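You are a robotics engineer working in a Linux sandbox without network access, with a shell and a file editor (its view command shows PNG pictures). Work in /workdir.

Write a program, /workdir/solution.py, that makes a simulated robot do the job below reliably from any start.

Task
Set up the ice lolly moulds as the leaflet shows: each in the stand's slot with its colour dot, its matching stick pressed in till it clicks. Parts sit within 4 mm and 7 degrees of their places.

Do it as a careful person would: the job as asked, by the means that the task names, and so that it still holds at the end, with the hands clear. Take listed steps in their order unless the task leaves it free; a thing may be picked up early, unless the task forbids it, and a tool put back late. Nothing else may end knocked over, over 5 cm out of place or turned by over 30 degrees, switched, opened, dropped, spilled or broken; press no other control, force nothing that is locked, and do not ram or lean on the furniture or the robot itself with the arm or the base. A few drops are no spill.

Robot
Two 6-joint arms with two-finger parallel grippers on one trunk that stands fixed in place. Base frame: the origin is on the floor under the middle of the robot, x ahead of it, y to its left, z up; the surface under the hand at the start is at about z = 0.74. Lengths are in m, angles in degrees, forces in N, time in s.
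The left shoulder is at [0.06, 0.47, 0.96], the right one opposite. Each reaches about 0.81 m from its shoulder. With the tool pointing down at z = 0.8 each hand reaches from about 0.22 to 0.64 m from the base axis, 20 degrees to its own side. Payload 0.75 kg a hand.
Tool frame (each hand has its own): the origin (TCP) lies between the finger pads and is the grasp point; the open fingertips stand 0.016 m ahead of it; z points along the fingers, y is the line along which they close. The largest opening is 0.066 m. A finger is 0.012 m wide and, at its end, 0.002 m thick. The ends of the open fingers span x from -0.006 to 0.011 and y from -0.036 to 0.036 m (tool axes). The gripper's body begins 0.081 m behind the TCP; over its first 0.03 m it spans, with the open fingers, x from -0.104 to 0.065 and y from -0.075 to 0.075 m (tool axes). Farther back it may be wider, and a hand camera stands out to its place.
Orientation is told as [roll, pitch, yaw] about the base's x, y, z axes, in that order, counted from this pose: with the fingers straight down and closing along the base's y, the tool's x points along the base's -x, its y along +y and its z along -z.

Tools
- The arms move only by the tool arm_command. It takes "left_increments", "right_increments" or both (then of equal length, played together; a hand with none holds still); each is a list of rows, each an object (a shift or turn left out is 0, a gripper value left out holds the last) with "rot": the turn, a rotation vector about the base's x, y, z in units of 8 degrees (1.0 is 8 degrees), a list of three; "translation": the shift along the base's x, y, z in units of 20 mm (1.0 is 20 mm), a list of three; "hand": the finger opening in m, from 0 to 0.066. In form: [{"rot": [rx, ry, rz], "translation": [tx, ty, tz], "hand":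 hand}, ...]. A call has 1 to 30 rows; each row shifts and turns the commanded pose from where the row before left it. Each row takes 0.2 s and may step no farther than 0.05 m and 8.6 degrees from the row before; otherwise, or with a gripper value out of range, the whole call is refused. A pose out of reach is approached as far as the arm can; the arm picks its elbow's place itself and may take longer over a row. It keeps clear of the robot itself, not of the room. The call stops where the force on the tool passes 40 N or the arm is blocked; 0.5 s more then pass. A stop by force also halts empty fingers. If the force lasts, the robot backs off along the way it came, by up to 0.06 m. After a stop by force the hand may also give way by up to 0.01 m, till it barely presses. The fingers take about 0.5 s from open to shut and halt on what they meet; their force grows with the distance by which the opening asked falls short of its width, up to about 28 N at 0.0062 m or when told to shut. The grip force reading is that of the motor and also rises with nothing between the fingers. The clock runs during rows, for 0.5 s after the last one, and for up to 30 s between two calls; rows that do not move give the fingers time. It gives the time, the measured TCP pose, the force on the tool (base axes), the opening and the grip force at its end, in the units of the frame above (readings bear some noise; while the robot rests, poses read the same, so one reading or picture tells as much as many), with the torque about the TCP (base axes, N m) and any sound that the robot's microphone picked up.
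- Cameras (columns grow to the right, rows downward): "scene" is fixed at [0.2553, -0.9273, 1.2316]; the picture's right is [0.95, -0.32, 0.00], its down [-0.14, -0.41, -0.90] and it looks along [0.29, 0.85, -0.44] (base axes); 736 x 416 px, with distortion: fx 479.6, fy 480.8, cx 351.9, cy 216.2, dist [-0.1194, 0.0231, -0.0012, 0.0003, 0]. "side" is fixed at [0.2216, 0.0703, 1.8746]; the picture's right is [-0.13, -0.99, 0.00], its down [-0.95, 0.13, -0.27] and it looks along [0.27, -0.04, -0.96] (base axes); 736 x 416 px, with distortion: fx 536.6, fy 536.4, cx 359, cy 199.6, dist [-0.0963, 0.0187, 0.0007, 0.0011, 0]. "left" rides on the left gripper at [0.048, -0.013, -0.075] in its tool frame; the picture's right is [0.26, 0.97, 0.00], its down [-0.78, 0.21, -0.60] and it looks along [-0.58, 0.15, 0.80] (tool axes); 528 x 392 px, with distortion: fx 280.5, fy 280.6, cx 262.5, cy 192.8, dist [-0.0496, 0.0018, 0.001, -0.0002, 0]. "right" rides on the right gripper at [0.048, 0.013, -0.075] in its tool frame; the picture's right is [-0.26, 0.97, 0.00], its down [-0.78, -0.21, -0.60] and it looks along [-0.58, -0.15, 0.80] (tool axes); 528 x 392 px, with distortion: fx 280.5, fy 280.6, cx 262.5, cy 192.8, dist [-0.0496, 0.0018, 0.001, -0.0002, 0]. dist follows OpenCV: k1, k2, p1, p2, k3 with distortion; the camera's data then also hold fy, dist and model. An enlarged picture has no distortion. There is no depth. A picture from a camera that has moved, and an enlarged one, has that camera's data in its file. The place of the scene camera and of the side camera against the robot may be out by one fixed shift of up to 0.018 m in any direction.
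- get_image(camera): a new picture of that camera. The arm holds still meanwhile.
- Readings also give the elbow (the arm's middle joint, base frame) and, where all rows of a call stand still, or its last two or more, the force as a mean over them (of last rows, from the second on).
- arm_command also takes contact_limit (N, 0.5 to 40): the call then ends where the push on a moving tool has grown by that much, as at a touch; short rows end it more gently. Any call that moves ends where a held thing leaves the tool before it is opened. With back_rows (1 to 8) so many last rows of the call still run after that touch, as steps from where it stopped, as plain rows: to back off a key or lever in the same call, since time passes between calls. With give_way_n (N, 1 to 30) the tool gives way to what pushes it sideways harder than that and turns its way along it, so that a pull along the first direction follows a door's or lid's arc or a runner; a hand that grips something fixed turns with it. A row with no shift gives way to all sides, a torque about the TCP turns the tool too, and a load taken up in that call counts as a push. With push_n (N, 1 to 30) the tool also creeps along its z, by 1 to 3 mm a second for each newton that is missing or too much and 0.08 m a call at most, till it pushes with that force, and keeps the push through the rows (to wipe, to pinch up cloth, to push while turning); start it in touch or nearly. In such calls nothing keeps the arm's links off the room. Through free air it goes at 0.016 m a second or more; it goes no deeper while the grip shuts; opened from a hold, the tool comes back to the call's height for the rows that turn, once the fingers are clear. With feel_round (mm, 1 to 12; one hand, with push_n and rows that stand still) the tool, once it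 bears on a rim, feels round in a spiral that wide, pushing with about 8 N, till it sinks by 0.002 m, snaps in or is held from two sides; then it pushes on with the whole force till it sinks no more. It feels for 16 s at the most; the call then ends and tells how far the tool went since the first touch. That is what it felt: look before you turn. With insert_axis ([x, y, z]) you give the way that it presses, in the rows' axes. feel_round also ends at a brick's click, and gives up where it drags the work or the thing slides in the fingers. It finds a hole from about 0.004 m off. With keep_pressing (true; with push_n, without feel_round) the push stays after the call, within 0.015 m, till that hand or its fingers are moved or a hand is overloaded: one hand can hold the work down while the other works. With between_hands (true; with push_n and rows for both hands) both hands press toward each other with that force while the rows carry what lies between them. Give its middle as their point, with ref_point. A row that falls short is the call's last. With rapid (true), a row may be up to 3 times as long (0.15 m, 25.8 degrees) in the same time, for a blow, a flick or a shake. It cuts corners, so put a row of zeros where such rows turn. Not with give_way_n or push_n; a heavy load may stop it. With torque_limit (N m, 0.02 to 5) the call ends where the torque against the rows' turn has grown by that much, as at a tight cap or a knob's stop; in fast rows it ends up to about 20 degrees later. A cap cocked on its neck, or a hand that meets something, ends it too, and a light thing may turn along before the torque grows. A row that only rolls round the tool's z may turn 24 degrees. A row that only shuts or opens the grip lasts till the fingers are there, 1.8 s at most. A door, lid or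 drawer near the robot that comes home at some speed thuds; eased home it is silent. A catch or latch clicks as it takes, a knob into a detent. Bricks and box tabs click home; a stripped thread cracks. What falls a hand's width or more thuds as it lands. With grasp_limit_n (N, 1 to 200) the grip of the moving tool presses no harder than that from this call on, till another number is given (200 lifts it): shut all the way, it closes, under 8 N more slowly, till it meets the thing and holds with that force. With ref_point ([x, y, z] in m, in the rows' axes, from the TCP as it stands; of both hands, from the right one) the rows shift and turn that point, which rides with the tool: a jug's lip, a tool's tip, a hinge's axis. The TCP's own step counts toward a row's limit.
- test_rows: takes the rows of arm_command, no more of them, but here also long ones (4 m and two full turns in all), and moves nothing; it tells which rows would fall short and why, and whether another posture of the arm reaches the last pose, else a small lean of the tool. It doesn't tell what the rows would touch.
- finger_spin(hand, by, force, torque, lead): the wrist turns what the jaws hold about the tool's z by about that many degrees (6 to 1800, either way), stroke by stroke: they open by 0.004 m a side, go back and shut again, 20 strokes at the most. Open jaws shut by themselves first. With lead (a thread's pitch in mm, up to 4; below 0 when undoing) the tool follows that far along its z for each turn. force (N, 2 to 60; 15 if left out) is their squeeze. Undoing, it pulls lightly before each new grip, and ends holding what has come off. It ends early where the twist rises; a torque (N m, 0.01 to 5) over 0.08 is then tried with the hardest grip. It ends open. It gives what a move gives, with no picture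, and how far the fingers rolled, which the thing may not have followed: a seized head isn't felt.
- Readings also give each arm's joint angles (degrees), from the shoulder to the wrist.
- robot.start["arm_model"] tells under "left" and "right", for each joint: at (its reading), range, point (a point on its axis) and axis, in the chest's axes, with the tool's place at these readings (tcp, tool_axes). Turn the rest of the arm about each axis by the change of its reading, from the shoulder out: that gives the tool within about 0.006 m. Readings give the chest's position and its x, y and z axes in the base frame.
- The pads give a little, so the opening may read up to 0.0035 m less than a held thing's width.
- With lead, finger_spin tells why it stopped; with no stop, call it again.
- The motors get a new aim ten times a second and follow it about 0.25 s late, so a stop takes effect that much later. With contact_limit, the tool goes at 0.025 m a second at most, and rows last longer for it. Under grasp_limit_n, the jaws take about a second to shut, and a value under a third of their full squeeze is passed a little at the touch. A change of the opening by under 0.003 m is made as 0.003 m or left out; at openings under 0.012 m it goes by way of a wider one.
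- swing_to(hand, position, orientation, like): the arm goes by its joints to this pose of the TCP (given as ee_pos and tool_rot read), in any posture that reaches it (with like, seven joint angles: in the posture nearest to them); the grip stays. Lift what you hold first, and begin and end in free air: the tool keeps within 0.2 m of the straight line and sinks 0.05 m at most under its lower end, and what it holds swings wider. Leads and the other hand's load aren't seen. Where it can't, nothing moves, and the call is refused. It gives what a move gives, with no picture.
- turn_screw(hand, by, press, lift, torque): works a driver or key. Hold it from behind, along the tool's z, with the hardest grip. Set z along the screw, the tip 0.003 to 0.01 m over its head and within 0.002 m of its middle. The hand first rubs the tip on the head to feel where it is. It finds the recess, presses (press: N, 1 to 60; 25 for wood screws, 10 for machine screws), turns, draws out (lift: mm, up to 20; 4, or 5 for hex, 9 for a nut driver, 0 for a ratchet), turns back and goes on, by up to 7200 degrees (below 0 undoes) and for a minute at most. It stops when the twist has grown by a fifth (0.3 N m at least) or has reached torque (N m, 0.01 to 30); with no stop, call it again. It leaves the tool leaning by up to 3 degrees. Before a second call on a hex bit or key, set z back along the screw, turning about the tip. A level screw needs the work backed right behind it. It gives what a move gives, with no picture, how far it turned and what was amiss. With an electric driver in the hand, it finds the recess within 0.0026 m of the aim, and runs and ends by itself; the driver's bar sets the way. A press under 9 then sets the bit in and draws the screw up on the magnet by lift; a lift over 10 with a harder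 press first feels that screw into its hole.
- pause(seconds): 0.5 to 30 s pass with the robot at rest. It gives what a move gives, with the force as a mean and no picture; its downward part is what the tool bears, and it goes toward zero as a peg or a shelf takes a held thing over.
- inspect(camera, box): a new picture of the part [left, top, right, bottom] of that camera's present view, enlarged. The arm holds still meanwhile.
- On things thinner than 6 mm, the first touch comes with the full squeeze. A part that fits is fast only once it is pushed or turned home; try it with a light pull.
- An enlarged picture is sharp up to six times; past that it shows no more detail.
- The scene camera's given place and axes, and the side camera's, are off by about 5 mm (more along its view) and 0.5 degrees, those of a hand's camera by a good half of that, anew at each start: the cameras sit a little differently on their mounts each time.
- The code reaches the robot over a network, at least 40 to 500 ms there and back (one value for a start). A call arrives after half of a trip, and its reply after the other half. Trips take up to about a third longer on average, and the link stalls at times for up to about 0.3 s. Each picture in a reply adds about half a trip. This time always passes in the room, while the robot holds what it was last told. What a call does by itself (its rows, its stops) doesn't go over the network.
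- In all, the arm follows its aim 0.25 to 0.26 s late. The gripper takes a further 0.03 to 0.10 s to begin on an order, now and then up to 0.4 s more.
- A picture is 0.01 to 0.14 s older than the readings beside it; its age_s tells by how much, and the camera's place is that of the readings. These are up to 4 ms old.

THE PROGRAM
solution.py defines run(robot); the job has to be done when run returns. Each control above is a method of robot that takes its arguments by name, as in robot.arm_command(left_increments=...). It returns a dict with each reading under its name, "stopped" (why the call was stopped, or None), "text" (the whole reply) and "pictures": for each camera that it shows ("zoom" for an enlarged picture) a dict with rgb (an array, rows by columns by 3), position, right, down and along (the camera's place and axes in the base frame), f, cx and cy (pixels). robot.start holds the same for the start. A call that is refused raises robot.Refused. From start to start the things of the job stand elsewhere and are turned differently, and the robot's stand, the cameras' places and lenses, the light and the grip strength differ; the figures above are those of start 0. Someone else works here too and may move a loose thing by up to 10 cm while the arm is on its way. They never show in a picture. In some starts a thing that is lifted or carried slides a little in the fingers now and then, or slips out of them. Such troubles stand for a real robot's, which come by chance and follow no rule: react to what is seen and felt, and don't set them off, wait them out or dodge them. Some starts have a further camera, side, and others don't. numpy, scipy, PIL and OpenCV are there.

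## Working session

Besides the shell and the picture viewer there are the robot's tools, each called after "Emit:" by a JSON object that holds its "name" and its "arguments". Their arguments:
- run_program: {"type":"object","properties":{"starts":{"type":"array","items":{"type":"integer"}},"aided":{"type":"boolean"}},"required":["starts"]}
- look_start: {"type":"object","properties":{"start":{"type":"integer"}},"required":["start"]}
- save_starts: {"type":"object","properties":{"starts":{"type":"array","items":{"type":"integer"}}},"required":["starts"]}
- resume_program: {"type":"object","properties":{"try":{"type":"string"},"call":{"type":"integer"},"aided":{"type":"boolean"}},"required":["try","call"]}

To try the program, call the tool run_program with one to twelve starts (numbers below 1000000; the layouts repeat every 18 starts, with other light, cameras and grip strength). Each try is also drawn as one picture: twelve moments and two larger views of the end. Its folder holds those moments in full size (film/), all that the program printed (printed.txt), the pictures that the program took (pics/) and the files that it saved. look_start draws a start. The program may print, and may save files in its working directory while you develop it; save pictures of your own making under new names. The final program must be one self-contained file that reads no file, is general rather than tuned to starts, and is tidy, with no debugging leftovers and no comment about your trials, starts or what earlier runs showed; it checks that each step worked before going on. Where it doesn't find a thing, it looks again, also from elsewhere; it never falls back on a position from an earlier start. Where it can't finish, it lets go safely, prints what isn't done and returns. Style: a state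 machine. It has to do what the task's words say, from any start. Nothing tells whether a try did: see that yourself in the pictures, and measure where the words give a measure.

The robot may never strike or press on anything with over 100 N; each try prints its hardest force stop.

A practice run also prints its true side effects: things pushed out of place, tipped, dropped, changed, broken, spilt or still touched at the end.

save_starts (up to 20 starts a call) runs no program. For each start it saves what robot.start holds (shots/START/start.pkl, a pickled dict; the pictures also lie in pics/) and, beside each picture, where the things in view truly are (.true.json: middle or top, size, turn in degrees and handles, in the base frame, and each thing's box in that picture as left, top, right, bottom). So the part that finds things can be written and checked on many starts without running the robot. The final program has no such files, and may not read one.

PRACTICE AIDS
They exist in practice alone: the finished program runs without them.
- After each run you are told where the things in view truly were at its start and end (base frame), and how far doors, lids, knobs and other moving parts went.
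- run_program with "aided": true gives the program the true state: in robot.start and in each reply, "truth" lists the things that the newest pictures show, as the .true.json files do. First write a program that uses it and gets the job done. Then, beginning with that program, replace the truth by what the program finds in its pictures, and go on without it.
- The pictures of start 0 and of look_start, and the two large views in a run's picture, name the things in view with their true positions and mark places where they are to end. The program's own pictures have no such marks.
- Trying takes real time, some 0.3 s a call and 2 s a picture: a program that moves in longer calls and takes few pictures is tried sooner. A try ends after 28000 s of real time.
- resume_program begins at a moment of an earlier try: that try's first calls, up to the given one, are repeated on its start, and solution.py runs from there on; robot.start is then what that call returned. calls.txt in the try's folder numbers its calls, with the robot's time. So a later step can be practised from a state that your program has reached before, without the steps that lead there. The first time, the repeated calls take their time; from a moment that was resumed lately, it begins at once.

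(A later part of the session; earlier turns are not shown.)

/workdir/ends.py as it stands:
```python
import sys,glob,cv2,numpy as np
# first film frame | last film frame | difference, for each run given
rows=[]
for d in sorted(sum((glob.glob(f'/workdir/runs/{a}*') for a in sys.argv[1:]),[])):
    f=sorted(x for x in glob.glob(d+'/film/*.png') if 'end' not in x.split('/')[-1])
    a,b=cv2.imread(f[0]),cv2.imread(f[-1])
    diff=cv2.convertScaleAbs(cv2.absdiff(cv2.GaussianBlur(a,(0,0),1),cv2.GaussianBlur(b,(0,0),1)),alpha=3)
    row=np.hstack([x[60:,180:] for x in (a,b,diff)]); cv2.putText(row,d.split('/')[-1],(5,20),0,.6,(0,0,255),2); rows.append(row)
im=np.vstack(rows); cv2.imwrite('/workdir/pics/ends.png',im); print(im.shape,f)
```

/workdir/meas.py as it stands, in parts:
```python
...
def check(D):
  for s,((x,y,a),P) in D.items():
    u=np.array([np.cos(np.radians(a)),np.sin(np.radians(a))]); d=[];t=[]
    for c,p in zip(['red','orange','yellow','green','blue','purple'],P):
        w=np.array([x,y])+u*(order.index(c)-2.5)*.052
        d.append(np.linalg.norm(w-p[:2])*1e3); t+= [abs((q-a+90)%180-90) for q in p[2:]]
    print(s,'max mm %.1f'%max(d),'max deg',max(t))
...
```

View /workdir/pics/y.png

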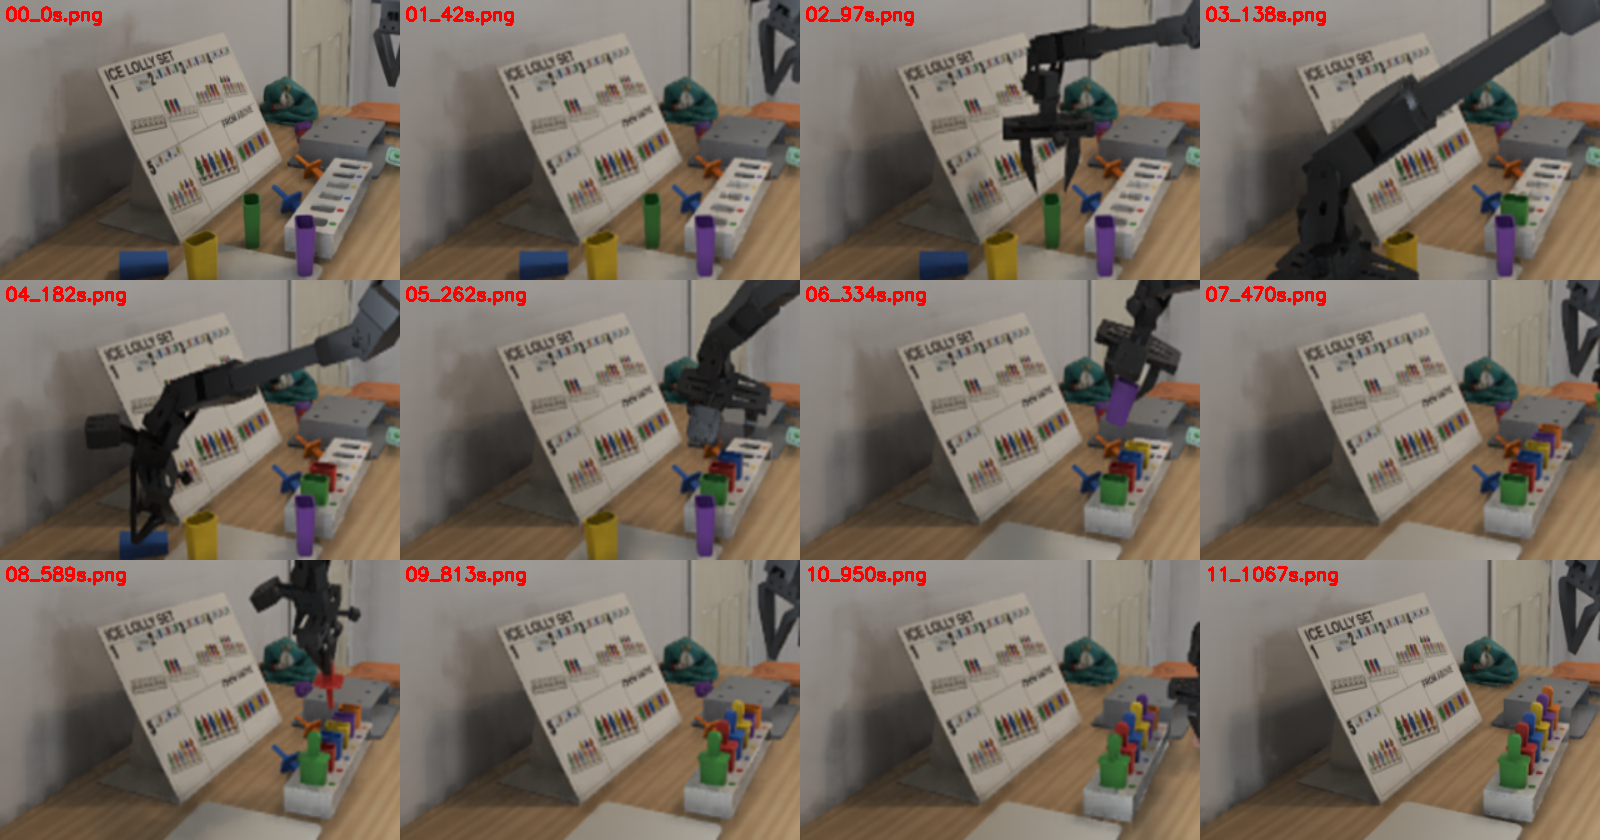

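View /workdir/pics/x.png

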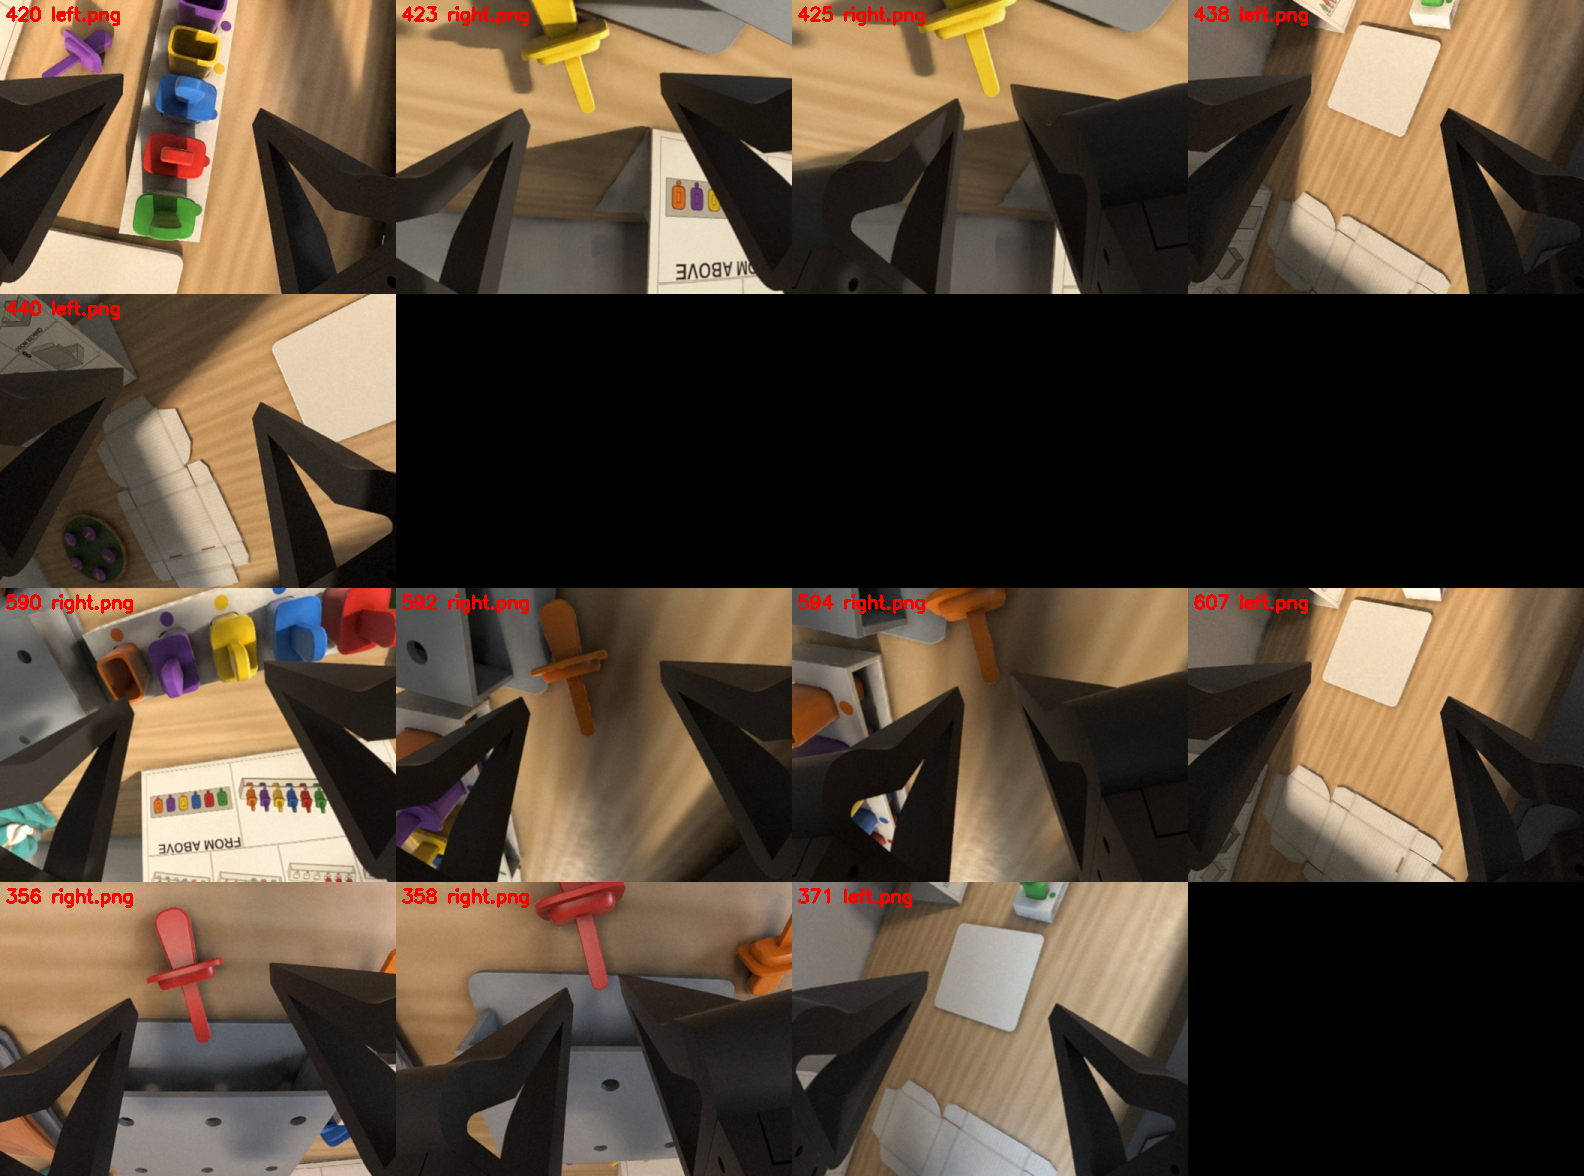

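Emit:
{"name": "run_program", "arguments": {"starts": [600024,600025,600026,600027,600028,600029]}}

```text
start 600024: the program ran to its end; ended at 1227 s after 662 calls; force stops 0; side effects: none; picture: runs/047_start600024/film.png
truly, at the start (base frame, m): lolly stand middle [0.551, 0.01, 0.762], turned -90.0 degrees; red lolly mould middle [0.626, 0.394, 0.785], turned 108.0 degrees; orange lolly mould middle [0.429, 0.328, 0.754], turned -6.0 degrees; yellow lolly mould middle [0.533, 0.335, 0.785], turned -87.0 degrees; green lolly mould middle [0.524, 0.273, 0.785], turned -24.0 degrees; blue lolly mould middle [0.751, 0.326, 0.754], turned 170.0 degrees; purple lolly mould middle [0.593, 0.217, 0.785], turned -7.0 degrees; red lolly stick middle [0.457, -0.384, 0.76], turned -175.0 degrees; orange lolly stick middle [0.453, -0.071, 0.76], turned -34.0 degrees; yellow lolly stick middle [0.447, -0.195, 0.76], turned 50.0 degrees; green lolly stick middle [0.704, -0.128, 0.76], turned -170.0 degrees; blue lolly stick middle [0.692, -0.345, 0.768], turned -159.0 degrees; purple lolly stick middle [0.454, -0.285, 0.76], turned 137.0 degrees; square white board middle [0.576, 0.32, 0.744], turned -96.0 degrees
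truly, at the end (base frame, m): lolly stand middle [0.55, 0.011, 0.762], turned -91.0 degrees; red lolly mould middle [0.552, 0.088, 0.784], turned 89.0 degrees; orange lolly mould middle [0.55, -0.119, 0.784], turned -91.0 degrees; yellow lolly mould middle [0.549, -0.014, 0.784], turned -91.0 degrees; green lolly mould middle [0.551, 0.141, 0.784], turned -91.0 degrees; blue lolly mould middle [0.55, 0.037, 0.784], turned 89.0 degrees; purple lolly mould middle [0.549, -0.067, 0.784], turned -91.0 degrees; red lolly stick middle [0.552, 0.088, 0.817], turned -91.0 degrees; orange lolly stick middle [0.55, -0.119, 0.817], turned 89.0 degrees; yellow lolly stick middle [0.549, -0.014, 0.817], turned 89.0 degrees; green lolly stick middle [0.551, 0.141, 0.817], turned 90.0 degrees; blue lolly stick middle [0.55, 0.037, 0.817], turned 88.0 degrees; purple lolly stick middle [0.549, -0.067, 0.817], turned -91.0 degrees; white cake box right front ear middle [0.311, 0.649, 0.741], turned to -0.0 degrees (shut 90.0, open 0.0); square white board middle [0.576, 0.32, 0.744], turned -96.0 degrees; folded orange t-shirt middle [0.555, -0.575, 0.771], turned -89.0 degrees
truly, parts that move: white cake box right front ear turns from 90 (shut) to 0 (open) degrees: -0 at the start, -0 to -0 on the way, -0 at the end; white cake box right side turns from 90 (shut) to 0 (open) degrees: -0 at the start, -0 to -0 on the way, -0 at the end; white cake box right back ear turns from 90 (shut) to 0 (open) degrees: 0 at the start, 0 to 0 on the way, 0 at the end; white cake box right lid wing turns from 90 (shut) to 0 (open) degrees: 0 at the start, 0 to 0 on the way, 0 at the end
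All six moulds and sticks are in place.

start 600025: the program ran to its end; ended at 1284 s after 621 calls; force stops 0; side effects: none; picture: runs/047_start600025/film.png
truly, at the start (base frame, m): lolly stand middle [0.474, 0.049, 0.762], turned -95.0 degrees; red lolly mould middle [0.36, 0.436, 0.754], turned 9.0 degrees; orange lolly mould middle [0.699, 0.437, 0.777], turned 10.0 degrees; yellow lolly mould middle [0.51, 0.252, 0.785], turned -90.0 degrees; green lolly mould middle [0.605, 0.254, 0.785], turned 112.0 degrees; blue lolly mould middle [0.553, 0.542, 0.777], turned 29.0 degrees; purple lolly mould middle [0.445, 0.286, 0.785], turned -141.0 degrees; red lolly stick middle [0.648, -0.361, 0.76], turned 50.0 degrees; orange lolly stick middle [0.644, -0.235, 0.759], turned -24.0 degrees; yellow lolly stick middle [0.413, -0.382, 0.759], turned 113.0 degrees; green lolly stick middle [0.377, -0.252, 0.76], turned 126.0 degrees; blue lolly stick middle [0.615, 0.036, 0.76], turned -15.0 degrees; purple lolly stick middle [0.579, -0.072, 0.76], turned 115.0 degrees; grey drainer middle [0.511, -0.259, 0.771], turned -94.0 degrees; square white board middle [0.534, 0.356, 0.744], turned -93.0 degrees
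truly, at the end (base frame, m): lolly stand middle [0.474, 0.048, 0.762], turned -95.0 degrees; red lolly mould middle [0.481, 0.125, 0.784], turned 85.0 degrees; orange lolly mould middle [0.464, -0.081, 0.784], turned -95.0 degrees; yellow lolly mould middle [0.472, 0.022, 0.784], turned 86.0 degrees; green lolly mould middle [0.485, 0.178, 0.784], turned 86.0 degrees; blue lolly mould middle [0.477, 0.074, 0.784], turned -95.0 degrees; purple lolly mould middle [0.468, -0.029, 0.784], turned -95.0 degrees; red lolly stick middle [0.481, 0.125, 0.817], turned -95.0 degrees; orange lolly stick middle [0.464, -0.081, 0.817], turned -94.0 degrees; yellow lolly stick middle [0.472, 0.022, 0.817], turned -95.0 degrees; green lolly stick middle [0.485, 0.178, 0.817], turned -94.0 degrees; blue lolly stick middle [0.477, 0.074, 0.817], turned -95.0 degrees; purple lolly stick middle [0.468, -0.029, 0.817], turned -96.0 degrees; folded orange t-shirt middle [0.451, -0.53, 0.771], turned -93.0 degrees; folded grey t-shirt middle [0.461, -0.53, 0.75], turned -95.0 degrees; grey drainer middle [0.51, -0.259, 0.771], turned -94.0 degrees
truly, parts that move: white cake box right side turns from 90 (shut) to 0 (open) degrees: -0 at the start, -0 to -0 on the way, -0 at the end; white cake box right front ear turns from 90 (shut) to 0 (open) degrees: -0 at the start, -0 to -0 on the way, -0 at the end; white cake box right lid wing turns from 90 (shut) to 0 (open) degrees: 0 at the start, 0 to 0 on the way, 0 at the end; white cake box right back ear turns from 90 (shut) to 0 (open) degrees: 0 at the start, 0 to 0 on the way, 0 at the end
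All six moulds and sticks are in place.

start 600026: the program ran to its end; ended at 1092 s after 595 calls; force stops 0; side effects: none; picture: runs/047_start600026/film.png
truly, at the start (base frame, m): lolly stand middle [0.47, 0.104, 0.762], turned -89.0 degrees; red lolly mould middle [0.496, 0.537, 0.777], turned -108.0 degrees; orange lolly mould middle [0.598, 0.251, 0.777], turned 135.0 degrees; yellow lolly mould middle [0.627, 0.569, 0.777], turned -70.0 degrees; green lolly mould middle [0.645, 0.491, 0.785], turned -25.0 degrees; blue lolly mould middle [0.375, 0.516, 0.754], turned -6.0 degrees; purple lolly mould middle [0.473, 0.363, 0.785], turned 178.0 degrees; red lolly stick middle [0.547, -0.353, 0.759], turned 145.0 degrees; orange lolly stick middle [0.365, -0.001, 0.76], turned 153.0 degrees; yellow lolly stick middle [0.434, -0.294, 0.768], turned -71.0 degrees; green lolly stick middle [0.678, -0.235, 0.76], turned -39.0 degrees; blue lolly stick middle [0.596, 0.009, 0.76], turned -137.0 degrees; purple lolly stick middle [0.616, -0.368, 0.76], turned -97.0 degrees; grey drainer middle [0.54, -0.213, 0.771], turned -93.0 degrees; square white board middle [0.545, 0.4, 0.744], turned -90.0 degrees
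truly, at the end (base frame, m): lolly stand middle [0.47, 0.105, 0.762], turned -89.0 degrees; red lolly mould middle [0.469, 0.182, 0.784], turned 91.0 degrees; orange lolly mould middle [0.473, -0.025, 0.784], turned 91.0 degrees; yellow lolly mould middle [0.471, 0.078, 0.784], turned -89.0 degrees; green lolly mould middle [0.467, 0.235, 0.784], turned -89.0 degrees; blue lolly mould middle [0.47, 0.13, 0.784], turned 91.0 degrees; purple lolly mould middle [0.471, 0.026, 0.784], turned 91.0 degrees; red lolly stick middle [0.469, 0.182, 0.817], turned -89.0 degrees; orange lolly stick middle [0.473, -0.025, 0.817], turned 91.0 degrees; yellow lolly stick middle [0.471, 0.078, 0.817], turned 91.0 degrees; green lolly stick middle [0.467, 0.235, 0.817], turned -90.0 degrees; blue lolly stick middle [0.47, 0.13, 0.817], turned -89.0 degrees; purple lolly stick middle [0.471, 0.026, 0.817], turned -89.0 degrees; folded orange t-shirt middle [0.487, -0.485, 0.771], turned -91.0 degrees; folded grey t-shirt middle [0.498, -0.484, 0.75], turned -94.0 degrees; square white board middle [0.545, 0.4, 0.744], turned -90.0 degrees
truly, parts that move: white cake box right lid wing turns from 90 (shut) to 0 (open) degrees: 0 at the start, 0 to 0 on the way, 0 at the end; white cake box right back ear turns from 90 (shut) to 0 (open) degrees: 0 at the start, 0 to 0 on the way, 0 at the end; white cake box right side turns from 90 (shut) to 0 (open) degrees: -0 at the start, -0 to -0 on the way, -0 at the end; white cake box right front ear turns from 90 (shut) to 0 (open) degrees: -0 at the start, -0 to -0 on the way, -0 at the end
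red stick, hand_over: it lies badly for the other hand
All six moulds and sticks are in place.

start 600027: the program ran to its end; ended at 1103 s after 548 calls; force stops 0; side effects: none; picture: runs/047_start600027/film.png
truly, at the start (base frame, m): lolly stand middle [0.478, 0.106, 0.762], turned -92.0 degrees; red lolly mould middle [0.403, 0.495, 0.777], turned -49.0 degrees; orange lolly mould middle [0.615, 0.474, 0.785], turned -176.0 degrees; yellow lolly mould middle [0.357, 0.323, 0.777], turned -139.0 degrees; green lolly mould middle [0.734, 0.552, 0.777], turned -133.0 degrees; blue lolly mould middle [0.476, 0.323, 0.785], turned 100.0 degrees; purple lolly mould middle [0.534, 0.502, 0.785], turned -160.0 degrees; red lolly stick middle [0.392, -0.176, 0.76], turned 95.0 degrees; orange lolly stick middle [0.673, -0.303, 0.759], turned -156.0 degrees; yellow lolly stick middle [0.413, -0.314, 0.76], turned 96.0 degrees; green lolly stick middle [0.68, -0.182, 0.76], turned -8.0 degrees; blue lolly stick middle [0.612, 0.124, 0.76], turned 37.0 degrees; purple lolly stick middle [0.523, -0.351, 0.77], turned -177.0 degrees; grey drainer middle [0.537, -0.201, 0.771], turned -93.0 degrees
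truly, at the end (base frame, m): lolly stand middle [0.479, 0.106, 0.762], turned -93.0 degrees; red lolly mould middle [0.483, 0.183, 0.784], turned -93.0 degrees; orange lolly mould middle [0.473, -0.025, 0.784], turned 87.0 degrees; yellow lolly mould middle [0.478, 0.079, 0.784], turned 87.0 degrees; green lolly mould middle [0.486, 0.235, 0.784], turned 87.0 degrees; blue lolly mould middle [0.481, 0.131, 0.784], turned 87.0 degrees; purple lolly mould middle [0.475, 0.027, 0.784], turned 87.0 degrees; red lolly stick middle [0.483, 0.183, 0.817], turned -93.0 degrees; orange lolly stick middle [0.473, -0.025, 0.817], turned -92.0 degrees; yellow lolly stick middle [0.478, 0.079, 0.817], turned 88.0 degrees; green lolly stick middle [0.486, 0.235, 0.817], turned -92.0 degrees; blue lolly stick middle [0.481, 0.131, 0.817], turned -93.0 degrees; purple lolly stick middle [0.475, 0.027, 0.817], turned -93.0 degrees; folded orange t-shirt middle [0.505, -0.475, 0.771], turned -89.0 degrees; folded grey t-shirt middle [0.515, -0.471, 0.75], turned -91.0 degrees; square white board middle [0.545, 0.4, 0.744], turned -90.0 degrees
truly, parts that move: white cake box right lid wing turns from 90 (shut) to 0 (open) degrees: 0 at the start, 0 to 0 on the way, 0 at the end; white cake box right back ear turns from 90 (shut) to 0 (open) degrees: 0 at the start, 0 to 0 on the way, 0 at the end; white cake box lid flap turns from 90 (shut) to 0 (open) degrees: 0 at the start, 0 to 0 on the way, 0 at the end; white cake box right side turns from 90 (shut) to 0 (open) degrees: -0 at the start, -0 to -0 on the way, -0 at the end
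All six moulds and sticks are in place.

start 600028: the program ran to its end; ended at 1554 s after 737 calls; force stops 0; side effects: none; picture: runs/047_start600028/film.png
truly, at the start (base frame, m): lolly stand middle [0.483, -0.042, 0.762], turned -90.0 degrees; red lolly mould middle [0.549, 0.184, 0.785], turned -55.0 degrees; orange lolly mould middle [0.413, 0.175, 0.777], turned 156.0 degrees; yellow lolly mould middle [0.303, 0.157, 0.777], turned 111.0 degrees; green lolly mould middle [0.378, 0.378, 0.777], turned -99.0 degrees; blue lolly mould middle [0.492, 0.255, 0.785], turned 97.0 degrees; purple lolly mould middle [0.716, 0.344, 0.777], turned -150.0 degrees; red lolly stick middle [0.679, -0.459, 0.76], turned 12.0 degrees; orange lolly stick middle [0.377, -0.157, 0.76], turned 167.0 degrees; yellow lolly stick middle [0.677, -0.353, 0.76], turned -36.0 degrees; green lolly stick middle [0.491, -0.5, 0.76], turned 160.0 degrees; blue lolly stick middle [0.398, -0.428, 0.76], turned -152.0 degrees; purple lolly stick middle [0.415, -0.313, 0.759], turned 14.0 degrees; grey drainer middle [0.545, -0.35, 0.771], turned -90.0 degrees; square white board middle [0.545, 0.25, 0.744], turned -90.0 degrees
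truly, at the end (base frame, m): lolly stand middle [0.483, -0.042, 0.762], turned -90.0 degrees; red lolly mould middle [0.484, 0.035, 0.784], turned -91.0 degrees; orange lolly mould middle [0.483, -0.173, 0.784], turned 90.0 degrees; yellow lolly mould middle [0.482, -0.068, 0.784], turned 89.0 degrees; green lolly mould middle [0.482, 0.087, 0.784], turned -91.0 degrees; blue lolly mould middle [0.482, -0.016, 0.784], turned 90.0 degrees; purple lolly mould middle [0.484, -0.119, 0.784], turned 90.0 degrees; red lolly stick middle [0.484, 0.035, 0.817], turned 90.0 degrees; orange lolly stick middle [0.483, -0.173, 0.817], turned 89.0 degrees; yellow lolly stick middle [0.482, -0.068, 0.817], turned -92.0 degrees; green lolly stick middle [0.482, 0.087, 0.817], turned -90.0 degrees; blue lolly stick middle [0.482, -0.016, 0.817], turned -90.0 degrees; purple lolly stick middle [0.484, -0.119, 0.817], turned -90.0 degrees; grey drainer middle [0.545, -0.35, 0.771], turned -90.0 degrees; white cake box right side middle [0.368, 0.599, 0.741], turned to -0.0 degrees (shut 90.0, open 0.0); white cake box right front ear middle [0.261, 0.599, 0.741], turned to -0.0 degrees (shut 90.0, open 0.0)
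truly, parts that move: white cake box right lid wing turns from 90 (shut) to 0 (open) degrees: 0 at the start, 0 to 0 on the way, 0 at the end; white cake box right back ear turns from 90 (shut) to 0 (open) degrees: 0 at the start, 0 to 0 on the way, 0 at the end; white cake box right side turns from 90 (shut) to 0 (open) degrees: -0 at the start, -0 to -0 on the way, -0 at the end; white cake box right front ear turns from 90 (shut) to 0 (open) degrees: -0 at the start, -0 to -0 on the way, -0 at the end
orange stick, search: it is not to be seen
orange stick, press: it does not click
All six moulds and sticks are in place.

start 600029: the program ran to its end; ended at 967 s after 545 calls; force stops 0; side effects: none; picture: runs/047_start600029/film.png
truly, at the start (base frame, m): lolly stand middle [0.502, 0.105, 0.762], turned -96.0 degrees; red lolly mould middle [0.378, 0.306, 0.777], turned 180.0 degrees; orange lolly mould middle [0.462, 0.326, 0.785], turned -123.0 degrees; yellow lolly mould middle [0.511, 0.469, 0.785], turned 67.0 degrees; green lolly mould middle [0.665, 0.555, 0.777], turned 48.0 degrees; blue lolly mould middle [0.651, 0.353, 0.785], turned -81.0 degrees; purple lolly mould middle [0.309, 0.38, 0.777], turned 66.0 degrees; red lolly stick middle [0.41, -0.257, 0.768], turned -10.0 degrees; orange lolly stick middle [0.602, -0.193, 0.768], turned 102.0 degrees; yellow lolly stick middle [0.486, -0.334, 0.76], turned -177.0 degrees; green lolly stick middle [0.369, -0.144, 0.76], turned 87.0 degrees; blue lolly stick middle [0.397, 0.006, 0.76], turned -91.0 degrees; purple lolly stick middle [0.593, 0.053, 0.76], turned -1.0 degrees; grey drainer middle [0.51, -0.195, 0.771], turned -89.0 degrees; square white board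 middle [0.545, 0.4, 0.744], turned -90.0 degrees
truly, at the end (base frame, m): lolly stand middle [0.501, 0.106, 0.762], turned -96.0 degrees; red lolly mould middle [0.508, 0.183, 0.784], turned 84.0 degrees; orange lolly mould middle [0.488, -0.023, 0.784], turned 84.0 degrees; yellow lolly mould middle [0.499, 0.081, 0.784], turned -96.0 degrees; green lolly mould middle [0.514, 0.235, 0.784], turned 84.0 degrees; blue lolly mould middle [0.505, 0.132, 0.784], turned -96.0 degrees; purple lolly mould middle [0.493, 0.029, 0.784], turned 84.0 degrees; red lolly stick middle [0.508, 0.183, 0.817], turned -96.0 degrees; orange lolly stick middle [0.488, -0.023, 0.817], turned -97.0 degrees; yellow lolly stick middle [0.499, 0.081, 0.817], turned -96.0 degrees; green lolly stick middle [0.514, 0.235, 0.817], turned -96.0 degrees; blue lolly stick middle [0.505, 0.132, 0.817], turned 84.0 degrees; purple lolly stick middle [0.493, 0.029, 0.817], turned 84.0 degrees; folded orange t-shirt middle [0.474, -0.47, 0.771], turned -88.0 degrees; folded grey t-shirt middle [0.484, -0.465, 0.75], turned -91.0 degrees; square white board middle [0.545, 0.4, 0.744], turned -90.0 degrees
truly, parts that move: white cake box right lid wing turns from 90 (shut) to 0 (open) degrees: 0 at the start, 0 to 0 on the way, 0 at the end; white cake box right back ear turns from 90 (shut) to 0 (open) degrees: 0 at the start, 0 to 0 on the way, 0 at the end
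All six moulds and sticks are in place.
```

```bash
cd /workdir && cat > c47.py <<'EOF'
from meas import check
check({
600024:((.55,.011,-91),[(.552,.088,89,-91),(.55,-.119,-91,89),(.549,-.014,-91,89),(.551,.141,-91,90),(.55,.037,89,88),(.549,-.067,-91,-91)]),
600025:((.474,.048,-95),[(.481,.125,85,-95),(.464,-.081,-95,-94),(.472,.022,86,-95),(.485,.178,86,-94),(.477,.074,-95,-95),(.468,-.029,-95,-96)]),
600026:((.47,.105,-89),[(.469,.182,91,-89),(.473,-.025,91,91),(.471,.078,-89,91),(.467,.235,-89,-90),(.47,.13,91,-89),(.471,.026,91,-89)]),
600027:((.479,.106,-93),[(.483,.183,-93,-93),(.473,-.025,87,-92),(.478,.079,87,88),(.486,.235,87,-92),(.481,.131,87,-93),(.475,.027,87,-93)]),
600028:((.483,-.042,-90),[(.484,.035,-91,90),(.483,-.173,90,89),(.482,-.068,89,-92),(.482,.087,-91,-90),(.482,-.016,90,-90),(.484,-.119,90,-90)]),
600029:((.501,.106,-96),[(.508,.183,84,-96),(.488,-.023,84,-97),(.499,.081,-96,-96),(.514,.235,84,-96),(.505,.132,-96,84),(.493,.029,84,84)]),
})
EOF
python c47.py; python ends.py 047 >/dev/null; for r in runs/047_*; do echo $r $(grep  "pause" $r/calls.txt | cut -d' ' -f1); done; md5sum solution.py final_v7.py; grep -n "^class Job" solution.py
```

```text
600024 max mm 2.3 max deg 1
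600025 max mm 1.4 max deg 1
600026 max mm 1.1 max deg 1
600027 max mm 1.4 max deg 1
600028 max mm 1.4 max deg 2
600029 max mm 1.3 max deg 1
runs/047_start600024
runs/047_start600025
runs/047_start600026 307
runs/047_start600027
runs/047_start600028 605 688
runs/047_start600029
98a1fafe8f45a3aadbbdbc64a4a6795a  solution.py
98a1fafe8f45a3aadbbdbc64a4a6795a  final_v7.py
2087:class Job:
```

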